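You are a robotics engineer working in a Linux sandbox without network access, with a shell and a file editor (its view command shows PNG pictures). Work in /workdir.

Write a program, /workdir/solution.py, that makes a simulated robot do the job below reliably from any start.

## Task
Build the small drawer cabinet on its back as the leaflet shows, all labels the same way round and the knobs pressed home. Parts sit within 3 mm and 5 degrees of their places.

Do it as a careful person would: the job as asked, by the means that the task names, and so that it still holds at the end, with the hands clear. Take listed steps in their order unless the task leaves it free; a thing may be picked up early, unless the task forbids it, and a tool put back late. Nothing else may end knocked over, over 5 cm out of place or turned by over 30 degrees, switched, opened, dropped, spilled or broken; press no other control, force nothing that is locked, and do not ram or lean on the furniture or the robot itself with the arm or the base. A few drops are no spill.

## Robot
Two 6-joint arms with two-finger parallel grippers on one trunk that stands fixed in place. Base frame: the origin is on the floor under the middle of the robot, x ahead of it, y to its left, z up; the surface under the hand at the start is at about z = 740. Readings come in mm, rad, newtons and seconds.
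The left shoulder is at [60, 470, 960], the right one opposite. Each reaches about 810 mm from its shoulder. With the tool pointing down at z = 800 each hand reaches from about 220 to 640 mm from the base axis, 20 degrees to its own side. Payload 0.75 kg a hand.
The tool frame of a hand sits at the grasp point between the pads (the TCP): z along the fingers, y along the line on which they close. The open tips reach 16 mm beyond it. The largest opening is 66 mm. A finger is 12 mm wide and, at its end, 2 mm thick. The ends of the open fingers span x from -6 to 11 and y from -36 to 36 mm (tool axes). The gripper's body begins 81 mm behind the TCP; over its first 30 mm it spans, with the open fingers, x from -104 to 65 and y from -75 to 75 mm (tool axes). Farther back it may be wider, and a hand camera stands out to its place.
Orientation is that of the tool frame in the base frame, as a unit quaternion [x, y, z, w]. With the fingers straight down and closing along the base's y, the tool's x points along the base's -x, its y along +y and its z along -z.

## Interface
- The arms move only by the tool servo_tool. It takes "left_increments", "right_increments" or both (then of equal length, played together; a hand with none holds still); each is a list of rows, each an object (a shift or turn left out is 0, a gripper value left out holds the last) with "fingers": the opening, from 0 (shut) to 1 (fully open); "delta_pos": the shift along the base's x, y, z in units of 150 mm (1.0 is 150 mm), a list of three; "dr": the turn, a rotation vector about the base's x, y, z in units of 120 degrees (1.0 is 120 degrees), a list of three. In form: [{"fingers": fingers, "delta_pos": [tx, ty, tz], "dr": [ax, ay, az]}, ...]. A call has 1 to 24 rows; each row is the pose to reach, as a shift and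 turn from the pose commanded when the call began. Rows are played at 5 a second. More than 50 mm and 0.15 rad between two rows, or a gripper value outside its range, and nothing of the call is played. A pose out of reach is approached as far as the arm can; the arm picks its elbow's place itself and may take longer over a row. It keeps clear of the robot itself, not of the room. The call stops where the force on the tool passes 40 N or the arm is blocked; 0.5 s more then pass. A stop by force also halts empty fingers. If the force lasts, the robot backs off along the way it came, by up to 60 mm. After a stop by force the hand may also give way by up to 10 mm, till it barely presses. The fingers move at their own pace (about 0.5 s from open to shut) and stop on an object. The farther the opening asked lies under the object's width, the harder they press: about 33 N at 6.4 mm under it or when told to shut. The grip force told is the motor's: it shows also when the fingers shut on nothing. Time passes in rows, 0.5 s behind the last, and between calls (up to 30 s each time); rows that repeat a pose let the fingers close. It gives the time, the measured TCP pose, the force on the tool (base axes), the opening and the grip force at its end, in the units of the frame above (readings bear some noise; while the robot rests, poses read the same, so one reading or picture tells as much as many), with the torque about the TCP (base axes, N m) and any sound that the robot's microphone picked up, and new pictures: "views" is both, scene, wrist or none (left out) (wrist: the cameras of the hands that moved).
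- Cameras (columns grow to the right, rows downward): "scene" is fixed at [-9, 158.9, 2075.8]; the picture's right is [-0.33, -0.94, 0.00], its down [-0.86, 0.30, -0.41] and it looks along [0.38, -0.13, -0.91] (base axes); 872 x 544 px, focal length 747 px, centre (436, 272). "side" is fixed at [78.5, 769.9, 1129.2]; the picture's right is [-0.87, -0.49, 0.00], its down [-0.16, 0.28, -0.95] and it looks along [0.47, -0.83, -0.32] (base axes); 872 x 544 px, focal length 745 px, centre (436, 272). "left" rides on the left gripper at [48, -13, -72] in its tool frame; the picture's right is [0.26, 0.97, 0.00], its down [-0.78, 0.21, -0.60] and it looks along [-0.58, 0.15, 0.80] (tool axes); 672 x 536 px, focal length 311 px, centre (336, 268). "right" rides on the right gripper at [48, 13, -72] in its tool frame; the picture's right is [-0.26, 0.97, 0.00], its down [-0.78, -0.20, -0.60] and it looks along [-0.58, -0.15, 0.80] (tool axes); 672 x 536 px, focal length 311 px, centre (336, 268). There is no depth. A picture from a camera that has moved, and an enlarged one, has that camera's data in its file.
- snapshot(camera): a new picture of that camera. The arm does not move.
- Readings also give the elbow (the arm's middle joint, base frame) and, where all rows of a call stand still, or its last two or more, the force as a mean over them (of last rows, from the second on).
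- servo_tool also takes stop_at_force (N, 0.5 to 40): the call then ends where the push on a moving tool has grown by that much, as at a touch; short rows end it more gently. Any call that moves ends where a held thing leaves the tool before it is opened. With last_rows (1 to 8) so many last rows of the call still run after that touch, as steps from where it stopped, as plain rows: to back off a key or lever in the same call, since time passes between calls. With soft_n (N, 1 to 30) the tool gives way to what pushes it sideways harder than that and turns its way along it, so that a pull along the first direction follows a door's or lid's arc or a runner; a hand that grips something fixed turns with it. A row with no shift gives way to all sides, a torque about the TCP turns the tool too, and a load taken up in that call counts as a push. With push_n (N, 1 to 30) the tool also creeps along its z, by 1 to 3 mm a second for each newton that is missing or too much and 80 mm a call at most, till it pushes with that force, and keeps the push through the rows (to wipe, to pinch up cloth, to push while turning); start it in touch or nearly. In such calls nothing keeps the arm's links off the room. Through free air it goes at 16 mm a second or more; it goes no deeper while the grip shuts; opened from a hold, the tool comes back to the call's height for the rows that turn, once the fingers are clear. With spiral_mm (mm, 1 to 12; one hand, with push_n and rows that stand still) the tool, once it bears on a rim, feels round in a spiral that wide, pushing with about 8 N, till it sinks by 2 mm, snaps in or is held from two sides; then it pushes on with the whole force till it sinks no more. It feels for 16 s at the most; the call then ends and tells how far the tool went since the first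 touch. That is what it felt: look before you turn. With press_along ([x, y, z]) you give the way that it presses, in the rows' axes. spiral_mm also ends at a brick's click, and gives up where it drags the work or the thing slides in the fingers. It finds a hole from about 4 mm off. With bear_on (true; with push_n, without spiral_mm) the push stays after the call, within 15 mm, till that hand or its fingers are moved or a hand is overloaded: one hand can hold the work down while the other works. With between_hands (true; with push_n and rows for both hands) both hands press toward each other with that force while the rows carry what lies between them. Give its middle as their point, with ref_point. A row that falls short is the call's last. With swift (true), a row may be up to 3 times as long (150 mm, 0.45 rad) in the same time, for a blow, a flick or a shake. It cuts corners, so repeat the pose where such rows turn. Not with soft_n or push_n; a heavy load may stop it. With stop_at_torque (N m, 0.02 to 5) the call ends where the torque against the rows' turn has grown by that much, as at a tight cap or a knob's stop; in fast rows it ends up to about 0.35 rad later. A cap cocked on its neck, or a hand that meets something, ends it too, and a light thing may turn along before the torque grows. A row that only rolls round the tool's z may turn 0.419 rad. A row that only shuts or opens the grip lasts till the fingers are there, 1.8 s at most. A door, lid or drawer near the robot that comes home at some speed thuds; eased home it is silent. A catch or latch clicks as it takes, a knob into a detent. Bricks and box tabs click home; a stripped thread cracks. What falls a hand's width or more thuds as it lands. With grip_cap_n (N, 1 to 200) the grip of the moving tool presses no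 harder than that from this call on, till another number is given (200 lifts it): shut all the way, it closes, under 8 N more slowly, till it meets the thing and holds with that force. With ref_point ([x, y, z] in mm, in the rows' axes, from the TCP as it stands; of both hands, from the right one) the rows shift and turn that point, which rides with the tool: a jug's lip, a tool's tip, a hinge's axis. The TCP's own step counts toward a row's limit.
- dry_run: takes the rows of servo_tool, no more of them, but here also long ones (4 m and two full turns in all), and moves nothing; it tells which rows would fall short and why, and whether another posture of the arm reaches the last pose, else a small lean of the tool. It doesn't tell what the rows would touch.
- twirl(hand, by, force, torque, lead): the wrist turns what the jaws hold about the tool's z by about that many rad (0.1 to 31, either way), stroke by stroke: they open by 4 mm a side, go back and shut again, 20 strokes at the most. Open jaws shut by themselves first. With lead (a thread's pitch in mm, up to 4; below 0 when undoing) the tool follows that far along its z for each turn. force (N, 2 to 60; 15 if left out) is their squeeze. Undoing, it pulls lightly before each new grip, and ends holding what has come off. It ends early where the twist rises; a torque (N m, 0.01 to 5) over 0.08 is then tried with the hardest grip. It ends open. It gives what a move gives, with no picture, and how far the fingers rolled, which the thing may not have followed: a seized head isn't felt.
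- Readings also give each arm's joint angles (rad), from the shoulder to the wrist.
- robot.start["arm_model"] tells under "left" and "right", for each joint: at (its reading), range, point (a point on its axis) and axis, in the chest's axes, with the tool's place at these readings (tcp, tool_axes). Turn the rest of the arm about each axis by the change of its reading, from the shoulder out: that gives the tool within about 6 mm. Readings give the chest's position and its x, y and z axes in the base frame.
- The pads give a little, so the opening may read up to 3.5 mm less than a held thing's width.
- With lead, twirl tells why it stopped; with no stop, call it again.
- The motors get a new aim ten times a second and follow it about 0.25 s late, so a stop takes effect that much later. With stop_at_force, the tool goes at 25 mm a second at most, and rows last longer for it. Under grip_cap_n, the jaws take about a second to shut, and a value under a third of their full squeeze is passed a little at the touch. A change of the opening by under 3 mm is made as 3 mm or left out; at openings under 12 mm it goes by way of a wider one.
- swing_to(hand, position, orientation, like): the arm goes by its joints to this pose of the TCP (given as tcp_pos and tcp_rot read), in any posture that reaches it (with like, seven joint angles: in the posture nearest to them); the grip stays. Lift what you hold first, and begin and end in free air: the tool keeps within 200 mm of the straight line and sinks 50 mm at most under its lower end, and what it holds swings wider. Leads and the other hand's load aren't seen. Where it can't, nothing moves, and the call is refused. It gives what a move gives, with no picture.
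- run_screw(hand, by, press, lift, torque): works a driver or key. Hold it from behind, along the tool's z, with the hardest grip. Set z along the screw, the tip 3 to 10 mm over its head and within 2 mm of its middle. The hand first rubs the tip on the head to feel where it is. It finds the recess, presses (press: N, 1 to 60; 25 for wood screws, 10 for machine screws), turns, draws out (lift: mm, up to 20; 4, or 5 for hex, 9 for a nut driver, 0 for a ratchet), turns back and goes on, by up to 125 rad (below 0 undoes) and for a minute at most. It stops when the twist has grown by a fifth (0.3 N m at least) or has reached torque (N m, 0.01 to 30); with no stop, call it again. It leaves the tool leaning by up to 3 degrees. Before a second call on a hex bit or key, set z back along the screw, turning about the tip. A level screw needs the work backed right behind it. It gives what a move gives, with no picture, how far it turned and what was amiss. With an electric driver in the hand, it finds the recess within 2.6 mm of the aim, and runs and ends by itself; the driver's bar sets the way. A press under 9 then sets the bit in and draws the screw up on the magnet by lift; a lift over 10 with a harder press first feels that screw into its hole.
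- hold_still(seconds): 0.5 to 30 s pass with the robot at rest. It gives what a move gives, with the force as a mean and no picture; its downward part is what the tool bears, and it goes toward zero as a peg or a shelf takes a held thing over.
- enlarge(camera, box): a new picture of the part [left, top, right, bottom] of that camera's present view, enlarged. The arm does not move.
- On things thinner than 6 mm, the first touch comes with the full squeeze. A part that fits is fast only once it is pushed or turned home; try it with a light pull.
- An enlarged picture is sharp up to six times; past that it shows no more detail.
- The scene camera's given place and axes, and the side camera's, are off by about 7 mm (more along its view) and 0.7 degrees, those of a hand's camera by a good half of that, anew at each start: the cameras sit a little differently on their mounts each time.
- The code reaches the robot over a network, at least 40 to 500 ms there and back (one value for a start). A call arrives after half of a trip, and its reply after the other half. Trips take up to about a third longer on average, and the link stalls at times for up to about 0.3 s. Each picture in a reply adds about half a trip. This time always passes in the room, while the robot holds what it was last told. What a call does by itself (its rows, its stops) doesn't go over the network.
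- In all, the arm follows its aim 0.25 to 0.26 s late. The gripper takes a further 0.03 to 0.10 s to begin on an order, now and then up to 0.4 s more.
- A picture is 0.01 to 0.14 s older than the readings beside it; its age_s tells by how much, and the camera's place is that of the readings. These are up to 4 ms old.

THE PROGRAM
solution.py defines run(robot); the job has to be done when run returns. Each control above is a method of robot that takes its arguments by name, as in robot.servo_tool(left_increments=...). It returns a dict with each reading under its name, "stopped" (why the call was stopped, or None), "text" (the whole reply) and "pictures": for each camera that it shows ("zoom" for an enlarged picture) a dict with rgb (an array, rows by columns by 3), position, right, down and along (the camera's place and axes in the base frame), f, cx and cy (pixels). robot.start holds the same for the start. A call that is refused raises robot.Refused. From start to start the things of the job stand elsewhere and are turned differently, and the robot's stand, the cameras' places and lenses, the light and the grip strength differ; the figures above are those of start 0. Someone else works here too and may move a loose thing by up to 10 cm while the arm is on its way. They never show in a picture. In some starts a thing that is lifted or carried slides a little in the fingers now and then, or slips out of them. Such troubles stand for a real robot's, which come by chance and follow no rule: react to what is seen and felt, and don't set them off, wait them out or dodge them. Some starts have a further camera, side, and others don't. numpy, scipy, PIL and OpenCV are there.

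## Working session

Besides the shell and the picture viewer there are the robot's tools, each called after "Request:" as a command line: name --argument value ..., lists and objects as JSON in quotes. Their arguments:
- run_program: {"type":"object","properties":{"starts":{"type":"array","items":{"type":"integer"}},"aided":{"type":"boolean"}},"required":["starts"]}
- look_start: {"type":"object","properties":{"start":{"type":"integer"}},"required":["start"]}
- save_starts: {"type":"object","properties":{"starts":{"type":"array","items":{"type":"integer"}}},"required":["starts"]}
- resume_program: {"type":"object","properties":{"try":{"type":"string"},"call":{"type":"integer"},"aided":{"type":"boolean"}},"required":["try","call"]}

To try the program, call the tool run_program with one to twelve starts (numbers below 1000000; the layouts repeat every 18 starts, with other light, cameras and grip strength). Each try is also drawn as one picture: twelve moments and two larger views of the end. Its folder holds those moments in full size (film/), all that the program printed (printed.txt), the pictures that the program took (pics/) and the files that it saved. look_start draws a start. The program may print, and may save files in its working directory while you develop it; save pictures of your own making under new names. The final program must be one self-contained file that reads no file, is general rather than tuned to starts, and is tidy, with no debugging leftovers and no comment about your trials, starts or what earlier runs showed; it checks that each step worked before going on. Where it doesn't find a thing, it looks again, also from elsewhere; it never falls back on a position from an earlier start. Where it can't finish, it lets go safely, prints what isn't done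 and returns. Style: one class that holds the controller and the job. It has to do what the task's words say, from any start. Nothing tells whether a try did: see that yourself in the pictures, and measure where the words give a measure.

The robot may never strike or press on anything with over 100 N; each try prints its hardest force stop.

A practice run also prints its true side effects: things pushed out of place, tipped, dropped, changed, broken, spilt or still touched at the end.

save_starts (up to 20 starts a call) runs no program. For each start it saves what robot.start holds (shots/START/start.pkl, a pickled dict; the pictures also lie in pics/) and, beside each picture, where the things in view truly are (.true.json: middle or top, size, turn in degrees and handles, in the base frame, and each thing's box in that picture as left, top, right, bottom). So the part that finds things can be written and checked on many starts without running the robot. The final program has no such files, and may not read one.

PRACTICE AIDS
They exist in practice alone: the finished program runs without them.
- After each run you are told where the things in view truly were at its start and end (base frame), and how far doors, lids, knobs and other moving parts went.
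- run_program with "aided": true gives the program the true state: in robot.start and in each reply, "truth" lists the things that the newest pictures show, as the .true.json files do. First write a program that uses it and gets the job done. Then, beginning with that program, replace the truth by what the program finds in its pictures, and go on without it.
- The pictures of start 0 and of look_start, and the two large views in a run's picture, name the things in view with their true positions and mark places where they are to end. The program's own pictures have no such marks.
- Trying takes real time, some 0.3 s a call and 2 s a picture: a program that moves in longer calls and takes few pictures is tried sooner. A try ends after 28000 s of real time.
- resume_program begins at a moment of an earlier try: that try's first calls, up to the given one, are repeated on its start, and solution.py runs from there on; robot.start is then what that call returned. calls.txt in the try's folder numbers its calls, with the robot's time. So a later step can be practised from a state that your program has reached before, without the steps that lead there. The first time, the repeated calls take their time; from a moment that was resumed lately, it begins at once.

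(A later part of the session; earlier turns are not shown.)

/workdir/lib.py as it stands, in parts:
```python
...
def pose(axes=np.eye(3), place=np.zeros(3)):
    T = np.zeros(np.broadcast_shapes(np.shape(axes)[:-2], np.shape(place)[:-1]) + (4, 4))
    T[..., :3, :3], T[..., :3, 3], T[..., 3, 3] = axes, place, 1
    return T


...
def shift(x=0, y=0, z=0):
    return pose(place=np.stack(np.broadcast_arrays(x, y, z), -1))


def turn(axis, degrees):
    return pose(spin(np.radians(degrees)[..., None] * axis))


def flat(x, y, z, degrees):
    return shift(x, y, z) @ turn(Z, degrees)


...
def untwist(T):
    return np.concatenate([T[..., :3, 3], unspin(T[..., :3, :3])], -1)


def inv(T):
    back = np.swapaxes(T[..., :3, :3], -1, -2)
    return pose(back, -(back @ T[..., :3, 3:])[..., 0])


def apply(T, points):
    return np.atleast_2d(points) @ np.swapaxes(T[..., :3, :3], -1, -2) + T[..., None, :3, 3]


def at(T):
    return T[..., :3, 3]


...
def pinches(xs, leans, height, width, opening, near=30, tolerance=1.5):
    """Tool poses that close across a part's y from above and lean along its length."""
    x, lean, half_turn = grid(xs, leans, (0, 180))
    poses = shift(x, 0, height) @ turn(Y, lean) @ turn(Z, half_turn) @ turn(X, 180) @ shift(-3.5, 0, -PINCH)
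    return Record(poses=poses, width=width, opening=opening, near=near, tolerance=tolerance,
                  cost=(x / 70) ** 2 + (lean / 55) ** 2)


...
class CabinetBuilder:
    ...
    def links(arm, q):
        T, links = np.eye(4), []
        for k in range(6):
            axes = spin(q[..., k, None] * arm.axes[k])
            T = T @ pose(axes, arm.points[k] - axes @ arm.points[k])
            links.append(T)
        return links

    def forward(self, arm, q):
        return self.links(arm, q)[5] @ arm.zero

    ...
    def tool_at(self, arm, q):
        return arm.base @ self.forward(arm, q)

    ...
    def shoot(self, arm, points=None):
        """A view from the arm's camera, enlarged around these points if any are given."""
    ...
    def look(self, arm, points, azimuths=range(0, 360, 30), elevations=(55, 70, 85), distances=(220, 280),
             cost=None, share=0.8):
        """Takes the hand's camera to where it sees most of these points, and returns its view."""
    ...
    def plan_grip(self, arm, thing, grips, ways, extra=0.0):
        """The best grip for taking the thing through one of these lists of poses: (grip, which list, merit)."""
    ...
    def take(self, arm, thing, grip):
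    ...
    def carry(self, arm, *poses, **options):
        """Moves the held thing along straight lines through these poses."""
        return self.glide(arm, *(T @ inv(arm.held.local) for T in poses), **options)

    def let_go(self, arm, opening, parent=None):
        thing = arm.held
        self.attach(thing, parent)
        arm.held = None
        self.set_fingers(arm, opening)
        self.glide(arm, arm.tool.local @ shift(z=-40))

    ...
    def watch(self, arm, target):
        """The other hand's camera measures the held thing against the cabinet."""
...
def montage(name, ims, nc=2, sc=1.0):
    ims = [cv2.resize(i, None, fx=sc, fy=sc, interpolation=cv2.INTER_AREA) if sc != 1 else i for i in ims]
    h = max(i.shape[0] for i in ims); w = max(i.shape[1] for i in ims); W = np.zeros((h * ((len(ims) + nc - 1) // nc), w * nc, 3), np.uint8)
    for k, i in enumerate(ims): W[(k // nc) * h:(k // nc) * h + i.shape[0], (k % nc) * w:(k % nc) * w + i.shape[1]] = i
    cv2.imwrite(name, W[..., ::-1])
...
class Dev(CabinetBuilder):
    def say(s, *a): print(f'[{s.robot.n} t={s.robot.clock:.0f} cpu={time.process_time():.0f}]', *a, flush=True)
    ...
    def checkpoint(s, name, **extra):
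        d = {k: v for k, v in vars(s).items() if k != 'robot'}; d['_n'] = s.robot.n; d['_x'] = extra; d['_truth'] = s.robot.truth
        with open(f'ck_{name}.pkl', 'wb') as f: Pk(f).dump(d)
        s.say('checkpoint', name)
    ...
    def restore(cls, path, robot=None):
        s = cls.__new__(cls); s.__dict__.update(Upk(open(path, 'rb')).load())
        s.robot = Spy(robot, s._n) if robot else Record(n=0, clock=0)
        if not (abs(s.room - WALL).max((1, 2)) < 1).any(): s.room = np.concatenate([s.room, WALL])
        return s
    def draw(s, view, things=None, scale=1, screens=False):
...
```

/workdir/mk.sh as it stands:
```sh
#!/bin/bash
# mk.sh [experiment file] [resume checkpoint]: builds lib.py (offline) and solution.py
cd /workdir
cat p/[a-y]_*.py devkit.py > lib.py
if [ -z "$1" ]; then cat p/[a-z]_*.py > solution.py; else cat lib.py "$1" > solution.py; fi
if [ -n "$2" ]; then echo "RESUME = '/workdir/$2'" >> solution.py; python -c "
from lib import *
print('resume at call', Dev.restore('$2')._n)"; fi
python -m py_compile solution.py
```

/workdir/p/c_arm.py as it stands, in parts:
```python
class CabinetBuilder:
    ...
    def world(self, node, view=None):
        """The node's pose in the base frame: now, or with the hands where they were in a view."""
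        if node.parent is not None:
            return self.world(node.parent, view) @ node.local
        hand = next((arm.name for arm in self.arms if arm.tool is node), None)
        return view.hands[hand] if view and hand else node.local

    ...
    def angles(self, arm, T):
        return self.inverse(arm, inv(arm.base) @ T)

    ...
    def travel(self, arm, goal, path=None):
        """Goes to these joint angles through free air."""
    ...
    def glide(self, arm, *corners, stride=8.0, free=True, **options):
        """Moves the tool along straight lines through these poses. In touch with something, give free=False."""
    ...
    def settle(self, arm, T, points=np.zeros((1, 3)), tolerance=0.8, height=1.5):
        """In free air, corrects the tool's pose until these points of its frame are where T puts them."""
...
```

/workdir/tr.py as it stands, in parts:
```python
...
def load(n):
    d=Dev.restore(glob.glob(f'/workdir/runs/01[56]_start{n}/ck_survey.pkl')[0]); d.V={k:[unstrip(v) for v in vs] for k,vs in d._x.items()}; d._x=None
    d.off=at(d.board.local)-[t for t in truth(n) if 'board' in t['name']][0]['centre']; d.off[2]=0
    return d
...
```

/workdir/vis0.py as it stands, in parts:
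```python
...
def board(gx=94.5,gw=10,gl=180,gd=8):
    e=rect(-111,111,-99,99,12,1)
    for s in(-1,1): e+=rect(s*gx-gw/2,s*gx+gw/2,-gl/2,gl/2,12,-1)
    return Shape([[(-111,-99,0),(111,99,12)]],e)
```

```bash
cd /workdir && for r in 028 029 030; do echo == $r; cut -c1-230 runs/${r}_start3/printed.txt | head -22; done
```

```text
== 028
[141 t=306 cpu=1] in hand [ 0.    0.09 -0.59  0.07 -0.04  0.08] 0.92 leans [0.17 0.06]
[151 t=328 cpu=1] True off [ 0.6 -0.2] [-1.3  1.1  3.5] [-1.8  1.1 -6.7] [ 2.2 -0.7  1.4] [-0.  -0.7 -5.3] deep [  0.2   0.1 -27.5   0.3  -0.1 -27.4] leans [0.2 0.2]
[162 t=353 cpu=1] True off [-0.4  0.8] [-2.2 -1.2 -0.4] [-1.5 -0.2 -4.2] [1.7 0.8 2.3] [ 2.2  0.1 -3.4] deep [  1.6  -0.8 -27.3   1.6   0.5 -28.5] leans [0.7 1. ]
[173 t=379 cpu=2] True off [0.8 0.3] [-2.3 -0.2  0.5] [-1.4 -0.3 -4.6] [ 2.1 -0.5  3. ] [ 1.   0.9 -3.6] deep [  1.1   0.5 -29.    1.1   1.3 -29.9] leans [0.5 2.2]
[184 t=404 cpu=2] True off [-0.  0.] [-1.4  1.   2.5] [-2.  -1.7 -4.7] [ 2.8 -0.4  3. ] [ 2.8  1.1 -4.8] deep [  1.2   0.7 -28.7   1.2   2.3 -29.8] leans [0.5 2.6]
[195 t=430 cpu=2] True off [-0.  0.] [-3.8 -2.  -2.3] [-1.6  1.3 -3.7] [3.1 0.4 3.5] [ 4.2  0.6 -5. ] deep [  1.9   0.6 -28.8   1.9   1.7 -30. ] leans [0.9 1.6]
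[206 t=455 cpu=2] True off [-0.  0.] [-2.3  0.1  2.9] [-0.9 -0.6 -6.1] [ 2.5 -0.1  2.7] [ 1.3  0.9 -3.8] deep [  1.3   0.3 -27.5   1.3   0.5 -28.5] leans [0.6 0.7]
[207 t=460 cpu=2] z-1 [ 0.91  0.41  0.58  0.01 -0.18 -0.01]
[228 t=497 cpu=3] in hand [ 0.87 -0.19  0.57 -0.61 -0.27 -0.17] 0.93 leans [0.02 0.35]
[238 t=519 cpu=3] True off [-0.5 -0.4] [-1.8 -0.5  3.1] [-1.7 -0.3 -6.2] [ 2.3 -0.7  1.9] [ 2.4 -0.7 -4.6] deep [ -0.9   0.1 -29.2  -0.9  -1.2 -29.1] leans [5.5 0.2]
[249 t=545 cpu=4] True off [ 0.  -0.6] [-1.7 -0.5  1.5] [-1.8 -0.2 -3.5] [ 2.4 -0.6  0.3] [ 0.5 -2.5 -4.4] deep [ -2.1  -0.6 -28.   -2.1  -2.4 -27. ] leans [6.8 0.2]
[260 t=571 cpu=4] True off [-0.1  0.2] [-1.6 -0.5  0.3] [-0.6 -0.8 -6.7] [1.6 0.3 3.5] [ 2.7 -0.8 -4.2] deep [ -0.   -0.6 -28.8  -0.   -0.3 -28.5] leans [1.1 0.6]
[271 t=597 cpu=4] True off [-0.  0.] [-1.9  0.4  1.1] [-1.6 -0.4 -5.8] [ 0.7 -0.6  5.4] [ 3.6 -0.6 -8.3] deep [  1.1  -0.2 -31.8   1.1   0.1 -32.3] leans [0.2 1.3]
[272 t=601 cpu=4] z-1 [ 0.41  0.19  0.22 -0.12 -0.1  -0.03]
[294 t=646 cpu=6] in hand [-1.3  -0.46  0.79 -0.43 -0.11  0.34] 0.91 leans [ 0.32 -0.62]
[304 t=669 cpu=6] True off [-0.1  0.1] [-2.2 -0.6  0.2] [-0.6  1.2 -6.8] [3.9 1.4 0. ] [ 1.7 -0.7 -3.6] deep [ -1.1  -0.4 -26.8  -1.1  -0.3 -26.1] leans [ 0.8 -0.6]
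[315 t=695 cpu=6] True off [1.3 0.3] [-1.5  1.9  1.5] [-2.9  2.9 -4.8] [1.7 0.9 2.2] [ 2.8 -0.7 -5.4] deep [  0.2   1.3 -28.    0.3  -0.3 -28.2] leans [ 0.4 -0.7]
[326 t=720 cpu=6] True off [-2.6 -0.7] [-1.3 -1.1  0.7] [-1.1 -2.4 -5. ] [ 1.6 -0.3  3.2] [ 2.2 -0.4 -6.5] deep [ -1.1  -2.9 -28.7  -1.   -0.1 -29.3] leans [0.6 1.9]
[337 t=745 cpu=6] True off [-0.  0.] [-2.3 -0.7  2.8] [-3.3  0.6 -5. ] [1.5 0.5 3.5] [ 3.  -0.8 -4.8] deep [ -1.2  -0.2 -28.1  -1.2  -0.1 -27.9] leans [ 0.8 -0.7]
[338 t=750 cpu=6] z-1 [-1.08 -0.77  0.7  -0.05 -0.06  0.17]
[361 t=797 cpu=7] in hand [-0.7  -0.05  0.54 -0.82 -0.3   0.32] 0.68 leans [-0.02 -0.31]
[371 t=820 cpu=7] True off [0.2 0. ] [-1.5  0.9  1. ] [-2.4  0.5 -7.3] [1.9 0.5 2. ] [ 2.6 -0.1 -4.5] deep [  0.2  -0.4 -28.3   0.2   0.1 -28.6] leans [ 0.3 -0.6]
== 029
[140 t=305 cpu=1] in hand [-0.16  0.45 -0.78  0.16  0.1  -0.05] 0.92 0
[160 t=348 cpu=1] True [-2.1  0.4  4.1] [-5.7 -0.5 -7.3] [ 2.4  0.2 -6.4] [ 0.5 -0.7  1. ] [ 2.7 -0.1 -3.5] [-1.3 -0.5 -0.5] deep [1.3 0.3 1.4 1.1] OV [3.1 0.3] lean [1.  0.7] [1.   0.96 0.97]
[180 t=390 cpu=1] True [0.3 0.7 6.7] [-1.6 -0.6 -4.8] [ 3.4  0.3 -5.3] [ 2.8 -1.   2.7] [ 4.6 -0.3 -4.7] [-0.5  0.  -3.2] deep [2.3 0.5 2.3 1.6] OV [ 3.  -0.3] lean [1.8 0.7] [0.98 0.95 0.98]
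[200 t=432 cpu=2] True [-3.6 -0.2  2.6] [-3.9  0.8 -4.9] [ 1.1 -0.9 -6.4] [ 4.1 -0.3  2.6] [ 2.5 -0.6 -4.3] [-1.3  0.7 -3.7] deep [ 0.4 -0.   0.4  0.6] OV [3. 1.] lean [0.4 0.3] [1.   0.95 0.98]
[220 t=474 cpu=2] True [-1.5 -0.9  2. ] [-1.8 -0.7 -4.2] [ 2.2  0.1 -4.3] [2.5 0.4 2.4] [-0.4 -0.2 -4.4] [-1.8  0.3 -2.6] deep [-0.9 -0.2 -0.9  0. ] OV [2.1 2.1] lean [0.2 0.3] [0.99 0.95 0.98]
[221 t=478 cpu=2] z-1 [ 0.23  0.49  1.46 -0.05 -0.21  0.01]
[239 t=512 cpu=3] in hand [-0.48 -0.3   1.02 -0.21 -0.42 -0.08] 0.92 1
[259 t=552 cpu=3] True [-2.8  0.   1.2] [-3.  -1.4 -4.2] [ 1.4  0.4 -2.9] [ 1.3 -1.   1.9] [ 1.7  0.7 -7.2] [-1.7  0.4 -6.3] deep [0.4 0.9 0.4 0.9] OV [3.2 1. ] lean [-0.   0.9] [0.99 0.96 0.77]
[279 t=595 cpu=3] True [-1.4 -0.5  2.2] [ 0.9  0.9 -8.6] [ 2.   0.4 -4.3] [3.1 0.2 2.4] [ 3.9  0.2 -5.8] [-1.1  0.5 -5.4] deep [0.1 0.2 0.1 0.2] OV [3.5 1.1] lean [-0.   0.5] [0.99 0.96 0.9 ]
[299 t=638 cpu=4] True [-2.   1.8 -1.3] [-3.9 -2.7 -3.3] [ 0.8 -0.3 -2.7] [ 2.8 -0.7  2. ] [ 5.3 -1.6 -4.6] [-0.4  0.6 -4.1] deep [ 0.8  0.1  0.8 -0.5] OV [ 3.5 -0.2] lean [0.4 1.6] [1.   0.95 0.91]
[319 t=680 cpu=4] True [-1.3 -0.5  2.7] [-2.3 -0.1 -5.9] [ 1.6  0.1 -3.7] [ 1.8 -0.1 -1. ] [ 2.8 -1.6 -5.2] [-1.4  0.7 -5.3] deep [-1.4 -0.  -1.4 -0.1] OV [3.7 0.5] lean [0.4 0.5] [0.99 0.97 0.92]
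[339 t=723 cpu=4] True [-1.3  0.4  1.2] [-2.6 -0.5 -4.8] [-0.2 -0.3 -3.3] [ 1.9 -0.   0.9] [ 2.6  0.4 -8.4] [-1.4  0.9 -6.3] deep [0.2 0.4 0.2 0.3] OV [3.3 0.8] lean [0.  1.1] [0.99 0.94 0.73]
[340 t=726 cpu=4] checkpoint panels
== 030
[ 1.15  0.53  1.23 -0.01  1.38 -0.59]
jump-1.   [-27.9  -7.2   0.9] [-28.  -6.  -0.] | rest      [-26.  -11.1   2.9] [-27.  -9.  -0.] |
jump1.    [  3.8 -28.4   8.7] [  0. -24.   3.] | rest      [ -1.6 -18.8   4.6] [ -3. -17.   2.] |
ramp-1.   [-32.5  -1.6  -2.1] [-32.  -2.  -2.] | rest      [-31.1  -3.3  -1.8] [-30.  -2.  -2.] |
ramp1.    [ -3.9 -18.3   6.3] [ -7. -15.   2.] | rest      [ -5.  -15.9   4.9] [ -7. -13.   2.] |
fine-1.   [-31.8  -1.7  -2.6] [-32.  -1.  -4.] | rest      [-30.2  -4.9   0.2] [-30.  -2.  -2.] |
fine1.    [ -4.2 -17.8   4.2] [ -5. -17.   3.] | rest      [ -6.2 -16.    3.6] [ -7. -17.   3.] |
down-1.   [-18.7   0.7  -2.4] [-19.   4.  -6.] | ramp      [-13.3  -1.6  -1.1] [-13.  -1.  -3.] |
down1.    [-3.4 -3.6 -2.6] [-4. -2. -4.] | ramp      [-5.6 -3.3 -0.6] [-7. -1. -4.] |
[ 0.92  0.34  1.53 -0.01  1.27 -0.83]
jump-1.   [-26.5  -3.9   0.6] [-26.  -4.   2.] | rest      [-24.8  -8.6   3.6] [-24.  -8.   4.] |
jump1.    [  1.  -25.7  11. ] [  1. -25.  11.] | rest      [ -1.1 -21.5   8.7] [ -1. -21.   9.] |
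ramp-1.   [-30.3  -0.6  -2.9] [-30.  -1.  -1.] | rest      [-26.8  -4.5  -0.5] [-26.  -4.  -1.] |
ramp1.    [ -5.6 -17.1   4.8] [ -6. -16.   4.] | rest      [ -5.2 -16.6   5.8] [ -6. -14.   4.] |
fine-1.   [-28.7  -0.9  -0.3] [-30.   3.  -3.] | rest      [-27.4  -2.3  -0.3] [-28.   1.  -3.] |
fine1.    [ -5.  -14.7   2. ] [ -6. -14.  -0.] | rest      [ -5.1 -14.    3.1] [ -6. -13.  -0.] |
down-1.   [-11.2   2.3  -4.9] [-12.   3.  -6.] | ramp      [-5.4 -3.1 -1.4] [-5. -3. -2.] |
down1.    [-6.7  3.3 -4.5] [-6.  4. -5.] | ramp      [-3.8 -1.8 -2.2] [-3. -1. -2.] |
```

```bash
cd /workdir && cat > x/e10.py <<'EOF'
def askew(a,b,x,z):
    return flat(x,(a+b)/2,z,np.degrees(np.arcsin((a-b)/187)))
def experiment(d):
    L,R=d.left,d.right; ims=[]
    t=d.panels[0]; y=-81
    homes=[flat(0,y,12,180)]   # local -y is toward the middle
    ways=d.board.local@np.array(homes)[:,None]@np.array([askew(3,-61,0,105),askew(3,-61,0,74),shift(z=74),shift()])
    ways=np.concatenate([ways,ways@turn(Z,180)])
    grip,w,merit=d.plan_grip(L,t,pinches(range(-40,41,10),range(-35,36,5),88-14,6,22),ways)
    d.say(w,merit,at(grip.pose),grip.pose[:3,2])
    home=homes[0]
    d.take(L,t,grip)
    if w: t.local=t.local@turn(Z,180)
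    d.glide(L,shift(z=60)@L.tool.local)
    d.travel(L,d.angles(L,d.board.local@home@askew(3,-61,0,112)@inv(t.local)))
    d.carry(L,d.board.local@home@askew(3,-61,0,100),stride=3)
    before=t.local; V=d.watch(L,d.board.local@home@shift(z=89))
    d.say('in hand',untwist(inv(before)@t.local)*[1,1,1,57,57,57],round(t.match,2))
    H=d.board.local@home; A=93.5*X
    ends=lambda: (apply(inv(H)@d.world(t),[A,-A])-[A,-A]-88*Z).ravel().round(1)
    d.carry(L,H@askew(3,-61,0.8,92),stride=3); d.settle(L,H@askew(3,-61,0.8,92)@inv(t.local),height=3); d.say('above',ends())
    d.carry(L,H@askew(3,-61,0.8,74),stride=3,free=False); d.say('down',ends())
    d.carry(L,H@askew(3,-42,3,74),H@askew(-1,-42,3,74),H@askew(0,-8,0,74),stride=2,free=False); d.say('A in',ends())
    pB=apply(H,[(-92,yy,89) for yy in (-10,-5,5,10)]+[(-98,yy,89) for yy in (-10,0,10)]); pA=apply(H@turn(Z,180),apply(inv(H),pB))
    v=d.look(R,np.concatenate([pB,pA]),elevations=(45,55,65,75),distances=(180,220,260),share=0.9)
    if v is None: v=d.look(R,pB,elevations=(45,55,65,75),distances=(180,220,260),share=0.9)
    def shot(label,p=pB):
        im=d.shoot(R,p).rgb.copy(); cv2.putText(im,label,(10,40),0,1.2,(255,0,0),2); ims.append(im); d.say(label,ends())
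    ims.append(v.rgb); shot('A',pA); shot('B -8')
    for step in (0.25,0.5,1.0):
        d.carry(L,*[H@askew(0,b,0,74) for b in np.arange(-8+step,3.1,step)],free=False); shot(f'+3 {step}')
        d.carry(L,*[H@askew(0,b,0,74) for b in np.arange(3-step,-0.1,-step)],free=False); shot(f'0 {step}')
        d.carry(L,H@askew(0,0,4,74),stride=2,free=False); d.carry(L,H@askew(0,-8,4,74),H@askew(0,-8,0,74),stride=2,free=False); shot('back -8')
    montage('e2.png',ims,4,0.7)
    d.checkpoint('held')
EOF
./mk.sh x/e10.py runs/021_start3/ck_sides.pkl
```

```text
resume at call 124
```

Request:
resume_program --try "runs/021_start3" --call 124

```text
start 3: the program ran to its end; ended at 318 s after 21 calls; force stops 0; side effects: chest panel is still touched; picture: runs/032_start3/film.png
truly, at the start (base frame, mm): grooved back board middle [396.0, 12.0, 746.0], turned -86.0 degrees; housed side panel middle [429.0, 348.0, 796.0], turned 3.0 degrees; housed side panel middle [437.0, 205.0, 796.0], turned 3.0 degrees; slotted panel middle [435.0, 241.0, 792.0], turned 3.0 degrees; short upright middle [431.0, 312.0, 792.0], turned 3.0 degrees; plain panel middle [427.0, 384.0, 792.0], turned 3.0 degrees; plain panel middle [433.0, 276.0, 792.0], turned 3.0 degrees; plain panel middle [439.0, 169.0, 792.0], turned 3.0 degrees; red drawer box middle [496.0, -295.0, 796.0], turned 0.0 degrees; yellow drawer box middle [356.0, -193.0, 796.0], turned -100.0 degrees; green drawer box middle [374.0, -295.0, 796.0], turned 0.0 degrees; blue drawer box middle [513.0, -227.0, 796.0], turned 179.0 degrees; wide drawer box middle [439.0, -411.0, 796.0], turned 137.0 degrees; wooden knob middle [282.0, -195.0, 758.0], turned 90.0 degrees; wooden knob middle [282.0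, -245.0, 758.0], turned 90.0 degrees; wooden knob middle [282.0, -295.0, 758.0], turned 90.0 degrees
truly, at the end (base frame, mm): grooved back board middle [347.0, 6.0, 746.0], turned -101.0 degrees; housed side panel middle [365.0, 99.0, 792.0], turned 169.0 degrees; housed side panel middle [329.0, -90.0, 792.0], turned -11.0 degrees; slotted panel middle [435.0, 241.0, 792.0], turned 3.0 degrees; short upright middle [431.0, 313.0, 792.0], turned 3.0 degrees; plain panel middle [427.0, 384.0, 792.0], turned 3.0 degrees; plain panel middle [433.0, 277.0, 792.0], turned 3.0 degrees; plain panel middle [272.0, 20.0, 869.0], turned 82.0 degrees; red drawer box middle [496.0, -295.0, 796.0], turned 0.0 degrees; yellow drawer box middle [356.0, -193.0, 796.0], turned -100.0 degrees; green drawer box middle [374.0, -295.0, 796.0], turned 0.0 degrees; blue drawer box middle [513.0, -227.0, 796.0], turned 179.0 degrees; wide drawer box middle [439.0, -411.0, 796.0], turned 137.0 degrees; wooden knob middle [282.0, -195.0, 758.0], turned 90.0 degrees; wooden knob middle [282.0, -245.0, 758.0], turned 90.0 degrees; wooden knob middle [282.0, -295.0, 758.0], turned 90.0 degrees
[124 t=277 cpu=0] 0 2.3 [-3.5  0.  86. ] [ 0. -0. -1.]
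[141 t=304 cpu=1] in hand [-0.02 -0.41  0.27 -0.36 -0.46  0.12] 0.92
[142 t=307 cpu=1] above [ -4.7   3.1   4.5   7.  -61.8   5.3]
[143 t=310 cpu=1] down [ -4.8   3.1 -15.7   6.3 -60.3 -15. ]
[145 t=318 cpu=1] A in [ -0.3  -0.4 -14.7  -0.1  -9.2 -14.5]
Traceback (most recent call last):
  File "solution.py", line 1088, in run
    try: experiment(d)
         ~~~~~~~~~~^^^
  File "solution.py", line 1120, in experiment
    ims.append(v.rgb); shot('A',pA); shot('B -8')
               ^^^^^
AttributeError: 'NoneType' object has no attribute 'rgb'
[145 t=318 cpu=2] FAILED
[145 t=318 cpu=2] checkpoint fail
```

```bash
cd /workdir && cat > x/e11.py <<'EOF'
def askew(a,b,x,z):
    return flat(x,(a+b)/2,z,np.degrees(np.arcsin((a-b)/187)))
def experiment(d):
    L,R=d.left,d.right; ims=[]
    t=d.panels[0]; y=-81
    home=flat(0,y,12,180)
    H=d.board.local@home; A=93.5*X
    ends=lambda: (apply(inv(H)@d.world(t),[A,-A])-[A,-A]-88*Z).ravel().round(1)
    pB=apply(H,[(-96,yy,89) for yy in (-15,-5,5,10)]+[(-98,yy,89) for yy in (-10,0,10)]); pA=apply(H@turn(Z,180),apply(inv(H),pB))
    print(pB[0],pA[0])
    v=d.look(R,np.concatenate([pB,pA]),azimuths=range(0,360,15),elevations=(45,55,65,75),distances=(180,220,260),share=0.7)
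    if v is None: v=d.look(R,pB,azimuths=range(0,360,15),elevations=(35,45,55,65,75),distances=(180,220,260,300),share=0.7)
    def shot(label,p=pB):
        im=d.shoot(R,p).rgb.copy(); cv2.putText(im,label,(10,40),0,1.2,(255,0,0),2); ims.append(im); d.say(label,ends())
    ims.append(v.rgb); shot('A',pA); shot('B -8')
    for step in (0.25,0.5,1.0):
        d.carry(L,*[H@askew(0,b,0,74) for b in np.arange(-8+step,3.1,step)],free=False); shot(f'+3 {step}')
        d.carry(L,*[H@askew(0,b,0,74) for b in np.arange(3-step,-0.1,-step)],free=False); shot(f'0 {step}')
        d.carry(L,H@askew(0,0,4,74),stride=2,free=False); d.carry(L,H@askew(0,-8,4,74),H@askew(0,-8,0,74),stride=2,free=False); shot('back -8')
    montage('e2.png',ims,4,0.7)
    d.checkpoint('held')
EOF
./mk.sh x/e11.py runs/032_start3/ck_fail.pkl
cat > t/lk.py <<'EOF'
import sys; sys.path.insert(0,'/workdir')
from lib import *
d=Dev.restore('/workdir/runs/032_start3/ck_fail.pkl'); L,R=d.left,d.right
d.travel=lambda arm,q,path=None: print('go',at(d.tool_at(arm,q)@arm.mount)); d.shoot=lambda arm:1
H=d.board.local@flat(0,-81,12,180)
pB=apply(H,[(-96,yy,89) for yy in (-15,-5,5,10)]+[(-98,yy,89) for yy in (-10,0,10)]); pA=apply(H@turn(Z,180),apply(inv(H),pB))
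print(pB[0],pA[0])
print(d.look(R,np.concatenate([pB,pA]),azimuths=range(0,360,15),elevations=(45,55,65,75),distances=(180,220,260),share=0.7))
print(d.look(R,pB,azimuths=range(0,360,15),elevations=(35,45,55,65,75),distances=(180,220,260,300),share=0.7))
EOF
python t/lk.py
```

```text
resume at call 145
[263.58 -78.33 840.83] [270.08 115.89 840.66]
None
go [ 141.84 -139.6  1021.03]
1
```

Request:
resume_program --try "runs/032_start3" --call 145

```text
start 3: the program ran to its end; ended at 362 s after 26 calls; force stops 0; side effects: chest panel is still touched; picture: runs/033_start3/film.png
truly, at the start (base frame, mm): grooved back board middle [396.0, 12.0, 746.0], turned -86.0 degrees; housed side panel middle [429.0, 348.0, 796.0], turned 3.0 degrees; housed side panel middle [437.0, 205.0, 796.0], turned 3.0 degrees; slotted panel middle [435.0, 241.0, 792.0], turned 3.0 degrees; short upright middle [431.0, 312.0, 792.0], turned 3.0 degrees; plain panel middle [427.0, 384.0, 792.0], turned 3.0 degrees; plain panel middle [433.0, 276.0, 792.0], turned 3.0 degrees; plain panel middle [439.0, 169.0, 792.0], turned 3.0 degrees; red drawer box middle [496.0, -295.0, 796.0], turned 0.0 degrees; yellow drawer box middle [356.0, -193.0, 796.0], turned -100.0 degrees; green drawer box middle [374.0, -295.0, 796.0], turned 0.0 degrees; blue drawer box middle [513.0, -227.0, 796.0], turned 179.0 degrees; wide drawer box middle [439.0, -411.0, 796.0], turned 137.0 degrees; wooden knob middle [282.0, -195.0, 758.0], turned 90.0 degrees; wooden knob middle [282.0, -245.0, 758.0], turned 90.0 degrees; wooden knob middle [282.0, -295.0, 758.0], turned 90.0 degrees
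truly, at the end (base frame, mm): grooved back board middle [347.0, 6.0, 746.0], turned -101.0 degrees; housed side panel middle [365.0, 100.0, 792.0], turned 169.0 degrees; housed side panel middle [329.0, -89.0, 792.0], turned -11.0 degrees; slotted panel middle [435.0, 241.0, 792.0], turned 3.0 degrees; short upright middle [431.0, 313.0, 792.0], turned 3.0 degrees; plain panel middle [427.0, 384.0, 792.0], turned 3.0 degrees; plain panel middle [433.0, 277.0, 792.0], turned 3.0 degrees; plain panel middle [271.0, 22.0, 868.0], turned 82.0 degrees; red drawer box middle [496.0, -295.0, 796.0], turned 0.0 degrees; yellow drawer box middle [356.0, -193.0, 796.0], turned -100.0 degrees; green drawer box middle [374.0, -295.0, 796.0], turned 0.0 degrees; blue drawer box middle [513.0, -227.0, 796.0], turned 179.0 degrees; wide drawer box middle [439.0, -411.0, 796.0], turned 137.0 degrees; wooden knob middle [282.0, -195.0, 758.0], turned 90.0 degrees; wooden knob middle [282.0, -245.0, 758.0], turned 90.0 degrees; wooden knob middle [282.0, -295.0, 758.0], turned 90.0 degrees
[263.58 -78.33 840.83] [270.08 115.89 840.66]
[148 t=320 cpu=2] A [ -0.7   0.1 -14.4  -0.5  -8.1 -13.9]
[149 t=320 cpu=2] B -8 [ -0.7   0.1 -14.4  -0.5  -8.1 -13.9]
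[152 t=331 cpu=2] +3 0.25 [  1.   -0.3 -14.3   1.    0.7 -14.3]
[154 t=335 cpu=2] 0 0.25 [  0.7  -0.2 -14.6   0.7   0.6 -14.5]
[157 t=340 cpu=2] back -8 [  1.    0.6 -15.3   1.2  -7.1 -15.9]
[159 t=345 cpu=2] +3 0.5 [ -0.2   0.3 -15.2  -0.2   1.4 -14.6]
[161 t=347 cpu=2] 0 0.5 [ -0.    0.8 -15.4  -0.    1.  -16.1]
[164 t=352 cpu=2] back -8 [  0.7   0.4 -15.8   0.9  -7.8 -16.4]
[166 t=355 cpu=2] +3 1.0 [  0.2   0.4 -15.    0.2   0.9 -14.8]
[168 t=357 cpu=2] 0 1.0 [  0.3   0.8 -15.    0.3   1.1 -15.9]
[171 t=362 cpu=2] back -8 [  1.2   0.7 -15.7   1.4  -7.  -15.5]
[171 t=362 cpu=2] checkpoint held
```

View /workdir/runs/033_start3/e2.png

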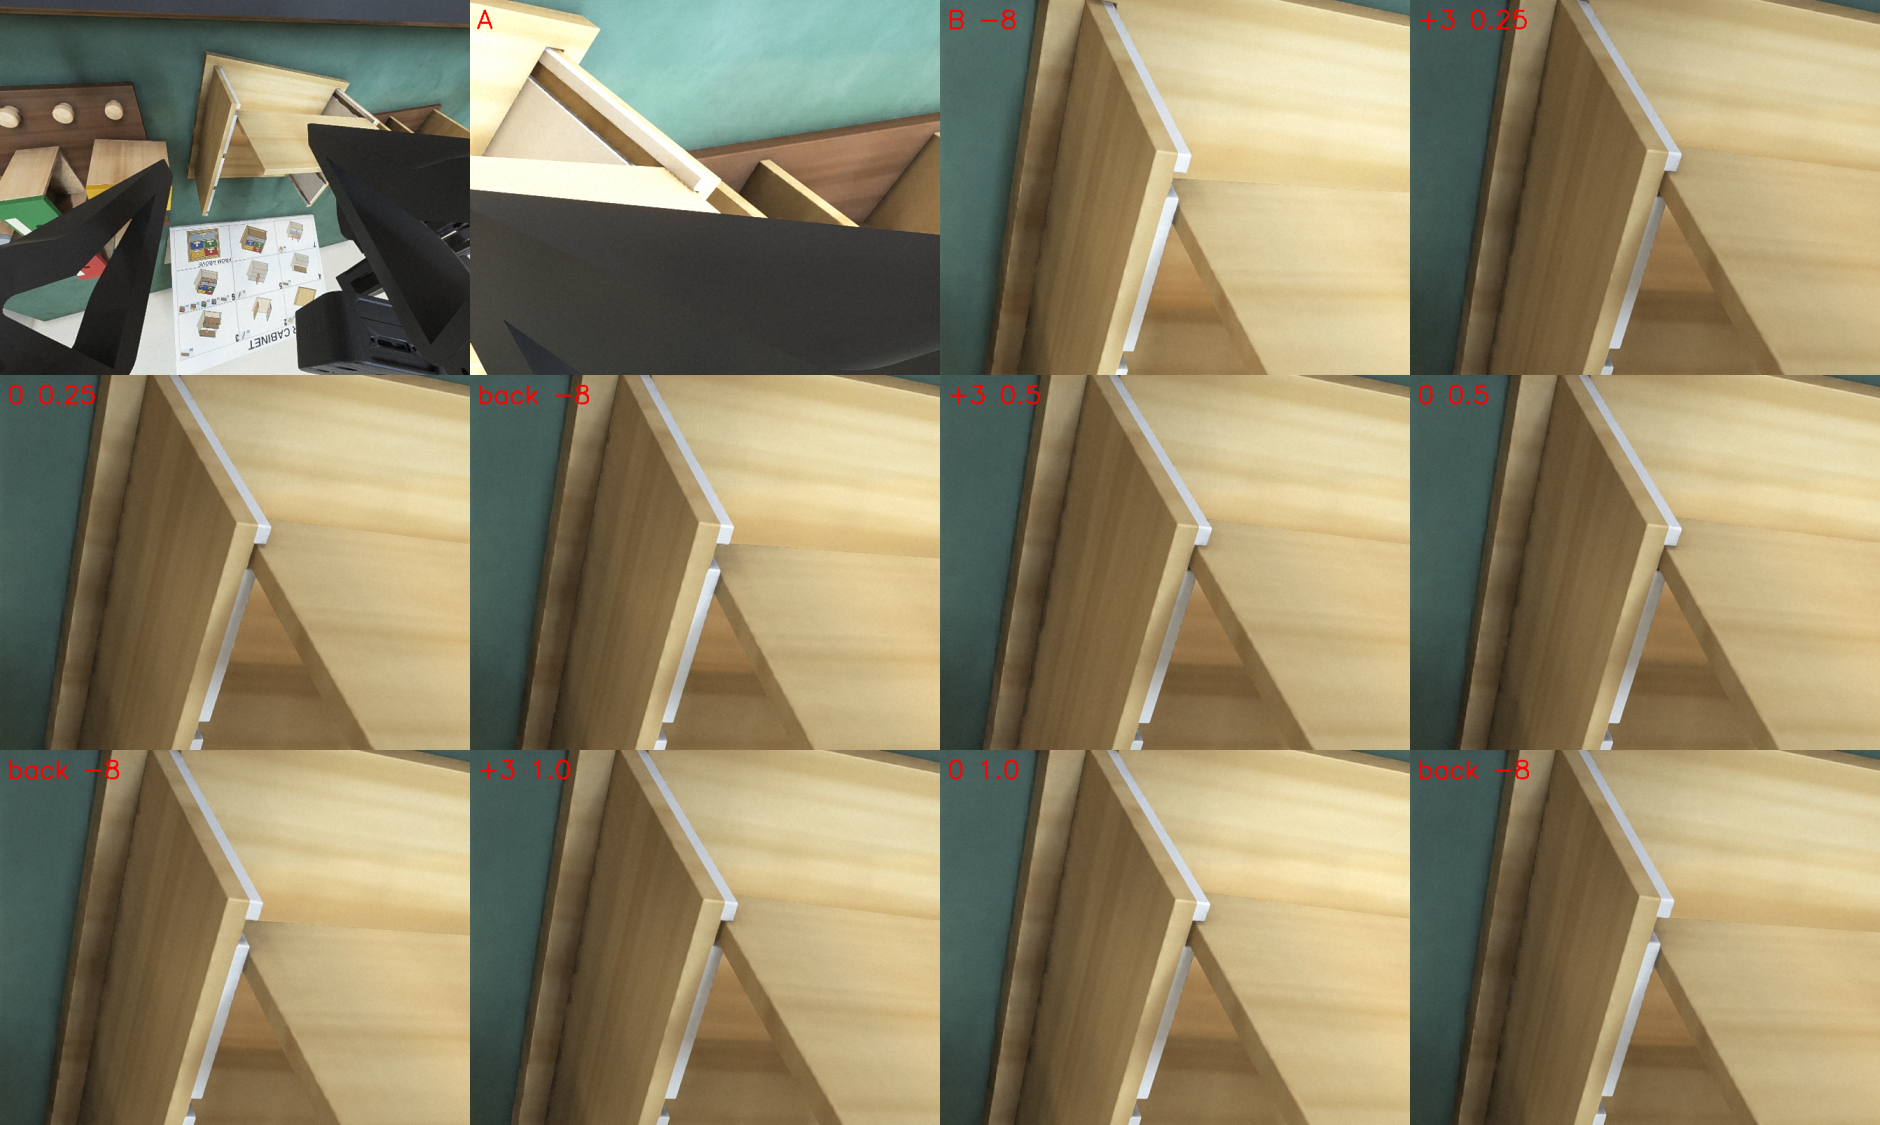

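```bash
cd /workdir && ls runs/033_start3 runs/033_start3/pics | head -60
```

```text
runs/033_start3:
calls.txt
ck_held.pkl
e2.png
film
film.png
log.pkl
pics
printed.txt
solution.py

runs/033_start3/pics:
182_right.json
182_right.png
183_zoom.json
183_zoom.png
184_zoom.json
184_zoom.png
188_zoom.json
188_zoom.png
190_zoom.json
190_zoom.png
193_zoom.json
193_zoom.png
196_zoom.json
196_zoom.png
198_zoom.json
198_zoom.png
201_zoom.json
201_zoom.png
203_zoom.json
203_zoom.png
205_zoom.json
205_zoom.png
208_zoom.json
208_zoom.png
```

```bash
cd /workdir
cat > x/e12.py <<'EOF'
def askew(steps,end,s):
    a,b,x,z=np.transpose(steps)
    return flat(end*x,s*(a+b)/2,z,end*s*np.degrees(np.arcsin((a-b)/187)))
def experiment(d):
    L,R=d.left,d.right; ims=[]
    for p,y in ((0,-81),(6,81),(3,-27),(2,27)):
        t=d.panels[p]; s=np.sign(y); a0=3 if abs(y)>50 else 20; home=shift(0,y,12)
        steps=[(a0,a0-64,0,100),(a0,a0-64,0,92),(a0,a0-64,0,74),(3,-42,3,74),(-1,-42,3,74),(0,-8,0,74),(0,0,0,-1)]
        opts=[(e,f) for e in (1,-1) for f in (0,180)]
        ways=[d.board.local@home@askew(steps,e,s)@turn(Z,f) for e,f in opts]
        xs=[x for x in range(-40,41,10) if p!=2 or abs(x)>15]
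        grip,w,merit=d.plan_grip(L,t,pinches(xs,range(-35,36,5),88-14,6,22),ways)
        e,f=opts[w]
        d.take(L,t,grip); t.local=t.local@turn(Z,f)
        d.glide(L,shift(z=60)@L.tool.local)
        P=d.board.local@home@askew(steps,e,s)
        d.travel(L,d.angles(L,shift(z=12)@P[0]@inv(t.local))); d.carry(L,P[0],stride=3)
        before=t.local; V=d.watch(L,d.board.local@home@shift(z=89))
        d.say('panel',y,opts[w],at(grip.pose),grip.pose[:3,2],'in hand',untwist(inv(before)@t.local)*[1,1,1,57,57,57],round(t.match,2))
        H=d.board.local@home; A=e*93.5*X; P=H@askew(steps,e,s)
        ends=lambda: (apply(inv(H)@d.world(t),[A,-A])-[A,-A]-88*Z)*(e,s,1)
        def ranges(z,x=0):
            out=[]
            for k in (1,0):
                ys=[]
                for v in (4,-4):
                    d.carry(L,H@askew([(v*(1-k),v*k,x,z)],e,s)[0],stride=0.4,free=False); ys.append(ends()[k,1])
                out.append(ys)
            d.carry(L,H@askew([(0,0,x,z)],e,s)[0],stride=1,free=False)
            return np.array(out).round(1).ravel(),-np.diff(out).round(1).ravel()
        for trial in range(2):
            d.carry(L,P[1],stride=3); d.settle(L,P[1]@inv(t.local),height=3)
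            d.carry(L,P[2],stride=3,free=False); down=ends().ravel().round(1)
            d.carry(L,*P[3:6],stride=2,free=False)
            d.say('down',down,'B,A',*ranges(74),ends().ravel().round(1))
            if trial==0:
                d.carry(L,H@shift(z=100),stride=4,free=False); d.say('   free',*ranges(100)); d.carry(L,P[0])
        d.carry(L,P[-1],stride=4,free=False); d.say('home',(untwist(inv(H)@d.world(t))*[1,1,1,57,57,57]).round(1))
        d.let_go(L,24,d.board); t.local=home
        ims.append(d.draw(d.shoot(L),[]))
    montage('e2.png',ims,2,1)
    d.checkpoint('panels')
EOF
./mk.sh x/e12.py runs/021_start3/ck_sides.pkl
```

```text
resume at call 124
```

Request:
resume_program --try "runs/021_start3" --call 124

```text
start 3: the program ran to its end; ended at 793 s after 189 calls; force stops 0; side effects: none; picture: runs/034_start3/film.png
truly, at the start (base frame, mm): grooved back board middle [396.0, 12.0, 746.0], turned -86.0 degrees; housed side panel middle [429.0, 348.0, 796.0], turned 3.0 degrees; housed side panel middle [437.0, 205.0, 796.0], turned 3.0 degrees; slotted panel middle [435.0, 241.0, 792.0], turned 3.0 degrees; short upright middle [431.0, 312.0, 792.0], turned 3.0 degrees; plain panel middle [427.0, 384.0, 792.0], turned 3.0 degrees; plain panel middle [433.0, 276.0, 792.0], turned 3.0 degrees; plain panel middle [439.0, 169.0, 792.0], turned 3.0 degrees; red drawer box middle [496.0, -295.0, 796.0], turned 0.0 degrees; yellow drawer box middle [356.0, -193.0, 796.0], turned -100.0 degrees; green drawer box middle [374.0, -295.0, 796.0], turned 0.0 degrees; blue drawer box middle [513.0, -227.0, 796.0], turned 179.0 degrees; wide drawer box middle [439.0, -411.0, 796.0], turned 137.0 degrees; wooden knob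 middle [282.0, -195.0, 758.0], turned 90.0 degrees; wooden knob middle [282.0, -245.0, 758.0], turned 90.0 degrees; wooden knob middle [282.0, -295.0, 758.0], turned 90.0 degrees
truly, at the end (base frame, mm): grooved back board middle [347.0, 6.0, 746.0], turned -101.0 degrees; housed side panel middle [365.0, 99.0, 792.0], turned 169.0 degrees; housed side panel middle [330.0, -88.0, 792.0], turned -11.0 degrees; slotted panel middle [374.0, 0.0, 796.0], turned 79.0 degrees; short upright middle [431.0, 312.0, 792.0], turned 3.0 degrees; plain panel middle [427.0, -9.0, 796.0], turned 79.0 degrees; plain panel middle [321.0, 11.0, 796.0], turned 79.0 degrees; plain panel middle [268.0, 21.0, 796.0], turned -101.0 degrees; red drawer box middle [496.0, -295.0, 796.0], turned 0.0 degrees; yellow drawer box middle [356.0, -193.0, 796.0], turned -100.0 degrees; green drawer box middle [374.0, -295.0, 796.0], turned 0.0 degrees; blue drawer box middle [513.0, -227.0, 796.0], turned 179.0 degrees; wide drawer box middle [439.0, -411.0, 796.0], turned 137.0 degrees; wooden knob middle [282.0, -195.0, 758.0], turned 90.0 degrees; wooden knob middle [282.0, -245.0, 758.0], turned 90.0 degrees; wooden knob middle [282.0, -295.0, 758.0], turned 90.0 degrees
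[141 t=310 cpu=1] panel -81 (1, 0) [ 3.5 -0.  86. ] [ 0.  0. -1.] in hand [-1.51  0.04 -0.81 -0.13  0.19 -0.11] 0.94
[153 t=344 cpu=1] down [ -5.1   3.  -13.9   6.1 -61.  -14.1] B,A [ 2.8 -1.   1.4 -0.4] [3.8 1.8] [  1.8  -0.5 -13.5   1.8  -0.  -14.7]
[159 t=363 cpu=2]    free [ 2.6 -3.7  1.5 -2.5] [6.3 4. ]
[170 t=397 cpu=2] down [ -5.3   2.6 -11.5   6.1 -61.7 -12. ] B,A [ 1.  -1.3  1.2 -0.9] [2.3 2.2] [  0.9  -0.4 -12.9   0.9   0.  -13.3]
[171 t=403 cpu=2] home [ 0.9  0.8  0.8  0.3 -0.3  0. ]
[193 t=448 cpu=3] panel 81 (1, 180) [17.39 -0.   84.08] [-0.34  0.   -0.94] in hand [2.57 0.16 0.24 0.2  0.35 0.33] 0.92
[202 t=476 cpu=3] down [ -5.2   3.  -12.    5.9 -60.5 -11.5] B,A [ 0.6 -1.6  1.1 -0.8] [2.2 1.9] [  0.2  -0.2 -16.2   0.2   0.3 -15.4]
[208 t=496 cpu=3]    free [ 3.9 -2.4  3.6 -2.9] [6.3 6.5]
[218 t=528 cpu=3] down [ -4.9   2.3 -13.8   6.3 -61.3 -14.1] B,A [ 1.  -1.4  2.1 -1.6] [2.3 3.7] [ -1.6  -0.2 -16.7  -1.6  -0.2 -15.7]
[219 t=532 cpu=3] home [0.1 0.3 0.7 0.3 0.1 0.3]
[240 t=577 cpu=4] panel -27 (-1, 180) [-2.44  0.   86.26] [-0.09 -0.   -1.  ] in hand [ 0.37  0.07 -0.16  0.09  0.4   0.04] 0.88
[249 t=608 cpu=4] down [ -5.8  20.3 -14.1   5.5 -43.7 -14.1] B,A [ 0.8 -0.8  1.6 -0.1] [1.5 1.7] [  0.5   0.2 -13.5   0.5   0.7 -13.6]
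[255 t=627 cpu=4]    free [-0.9 -3.6  3.  -3.2] [2.6 6.2]
[265 t=658 cpu=4] down [ -5.   19.7 -12.2   6.5 -45.  -12.5] B,A [ 1.5 -2.7  1.  -0.7] [4.2 1.7] [ -0.4  -0.5 -13.8  -0.4   0.8 -14.4]
[266 t=664 cpu=4] home [ 0.7 -0.1  0.9  0.   0.  -0.1]
[282 t=694 cpu=6] panel 27 (1, 180) [17.56  0.   86.26] [-0.09 -0.   -1.  ] in hand [ 0.94  0.65 -1.01 -0.02  0.39  0.04] 0.88
[292 t=729 cpu=6] down [ -5.9  20.7 -13.2   5.3 -43.2 -13.6] B,A [ 0.9 -1.3  3.  -1.3] [2.2 4.2] [ -1.1  -0.9 -14.5  -1.1   0.1 -14.4]
[298 t=750 cpu=6]    free [ 2.9 -3.   4.  -3.8] [5.9 7.8]
[309 t=784 cpu=6] down [ -5.5  19.9 -12.3   5.8 -44.  -12.2] B,A [ 0.5 -4.   0.4 -0.8] [4.5 1.2] [  0.5  -1.2 -13.8   0.5  -0.4 -13.4]
[310 t=789 cpu=6] home [ 0.1  0.6  0.4  0.3 -0.1  0.1]
[313 t=793 cpu=6] checkpoint panels
```

```bash
cd /workdir
cat > t/stiff.py <<'EOF'
import sys; sys.path.insert(0,'/workdir')
from lib import *
d=Dev.restore('/workdir/runs/034_start3/ck_panels.pkl')
for name in ('left','right'):
  arm=getattr(d,name); A=[];T=[];RW=[]
  for r in ('034','029','028'):
    for e in pickle.load(open(f'/workdir/runs/{r}_start3/log.pkl','rb')):
        m=e.get('m')
        if not m or m['arm']!=name: continue
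        q=m['read']; Ls=d.links(arm,q); tcp=at(d.forward(arm,q))
        F=np.array(e['r'][name+'_contact_force']); M=np.array(e['r'][name+'_torque'])*1000
        tau=[]
        for k in range(6):
            a=Ls[k][:3,:3]@arm.axes[k]; p=apply(Ls[k],arm.points[k])[0]
            tau.append(a@(np.cross(tcp-p,F)+M))
        A.append(m['sent']-q); T.append(tau)
  A=np.array(A)*1000;T=np.array(T)/1000
  print(name,len(A))
  for k in range(6):
    c=np.polyfit(A[:,k],T[:,k],1); res=T[:,k]-np.polyval(c,A[:,k])
    print(k,'K Nm/rad %.1f'%(-c[0]*1000),'zero at %.1f mrad'%(-c[1]/c[0]),'res %.3f'%res.std(),'tau sd %.3f'%T[:,k].std(),'lag sd %.1f'%A[:,k].std(), np.percentile(A[:,k],[2,25,50,75,98]))
EOF
python t/stiff.py
```

```text
left 513
0 K Nm/rad 35.4 zero at -0.6 mrad res 0.356 tau sd 0.371 lag sd 3.0 [-5.41 -2.58 -0.24  2.11  5.45]
1 K Nm/rad 31.2 zero at -19.0 mrad res 1.147 tau sd 1.216 lag sd 13.0 [-41.95 -23.5   -9.17  -5.55  -0.54]
2 K Nm/rad 124.4 zero at -9.5 mrad res 1.555 tau sd 1.904 lag sd 8.8 [-27.46 -11.58  -5.46  -1.68   9.62]
3 K Nm/rad 6.2 zero at 0.6 mrad res 0.122 tau sd 0.124 lag sd 3.3 [-5.25 -0.97  1.02  3.23  8.29]
4 K Nm/rad -26.8 zero at 5.2 mrad res 1.363 tau sd 1.372 lag sd 5.8 [-13.98  -4.3   -0.42   3.28  10.35]
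5 K Nm/rad 4.2 zero at -0.4 mrad res 0.032 tau sd 0.039 lag sd 5.2 [-15.41  -3.19  -0.38   2.46   8.79]
right 23
0 K Nm/rad -49.3 zero at -3.2 mrad res 1.109 tau sd 1.119 lag sd 3.1 [-4.4  -2.58 -0.48  1.75  6.46]
1 K Nm/rad 42.4 zero at -16.7 mrad res 0.489 tau sd 0.674 lag sd 10.9 [-33.47 -15.53  -6.16  -3.01  -1.67]
2 K Nm/rad 170.4 zero at -8.3 mrad res 0.982 tau sd 1.570 lag sd 7.2 [-18.21 -12.08  -8.12   0.08   4.08]
3 K Nm/rad 9.6 zero at 1.3 mrad res 0.324 tau sd 0.327 lag sd 5.0 [-7.22  2.21  4.95  7.2  11.48]
4 K Nm/rad -14.6 zero at -1.1 mrad res 1.296 tau sd 1.299 lag sd 5.7 [-9.81 -5.26 -0.57  3.93  8.15]
5 K Nm/rad 0.6 zero at -13.4 mrad res 0.030 tau sd 0.030 lag sd 5.9 [-9.56 -3.34  0.35  4.48 11.89]
```

```bash
cd /workdir && cat > t/stiff.py <<'EOF'
import sys; sys.path.insert(0,'/workdir')
from lib import *
d=Dev.restore('/workdir/runs/034_start3/ck_panels.pkl')
for name in ('left',):
  arm=getattr(d,name); A=[];W=[];JI=[]
  for r in ('034','029','028','031','030'):
    for e in pickle.load(open(f'/workdir/runs/{r}_start3/log.pkl','rb')):
        m=e.get('m')
        if not m or m['arm']!=name or not m['held']: continue
        q=m['read']; Ls=d.links(arm,q); tcp=at(d.forward(arm,q))
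        J=[]
        for k in range(6):
            a=Ls[k][:3,:3]@arm.axes[k]; p=apply(Ls[k],arm.points[k])[0]
            J.append(np.r_[np.cross(a,tcp-p)/1000,a])
        JI.append(np.linalg.inv(np.array(J))); A.append(m['sent']-q); W.append(np.r_[e['r'][name+'_contact_force'],e['r'][name+'_torque']])
  A=np.array(A);W=np.array(W);JI=np.array(JI)
  for rows in (slice(0,3),slice(3,6)):
    D=np.concatenate([JI[:,rows]*A[:,None,:],JI[:,rows]],2).reshape(-1,12); y=W[:,rows].ravel()
    c=np.linalg.lstsq(D,y,rcond=None)[0]; print(len(A),'K',-c[:6],'bias',c[6:],'res',(y-D@c).std(),'sd',y.std())
EOF
python t/stiff.py
```

```text
453 K [  39.81   81.19   73.72  307.94 -146.02  -12.9 ] bias [ 0.72  2.5   3.01 -4.03  3.69 -0.83] res 2.73628899367397 sd 4.638825477566931
453 K [ 3.34 -2.53  8.8   4.69 -7.38  2.94] bias [ 0.11 -0.42 -0.15  0.04  0.2  -0.  ] res 0.07987548286465274 sd 0.097244748769189
```

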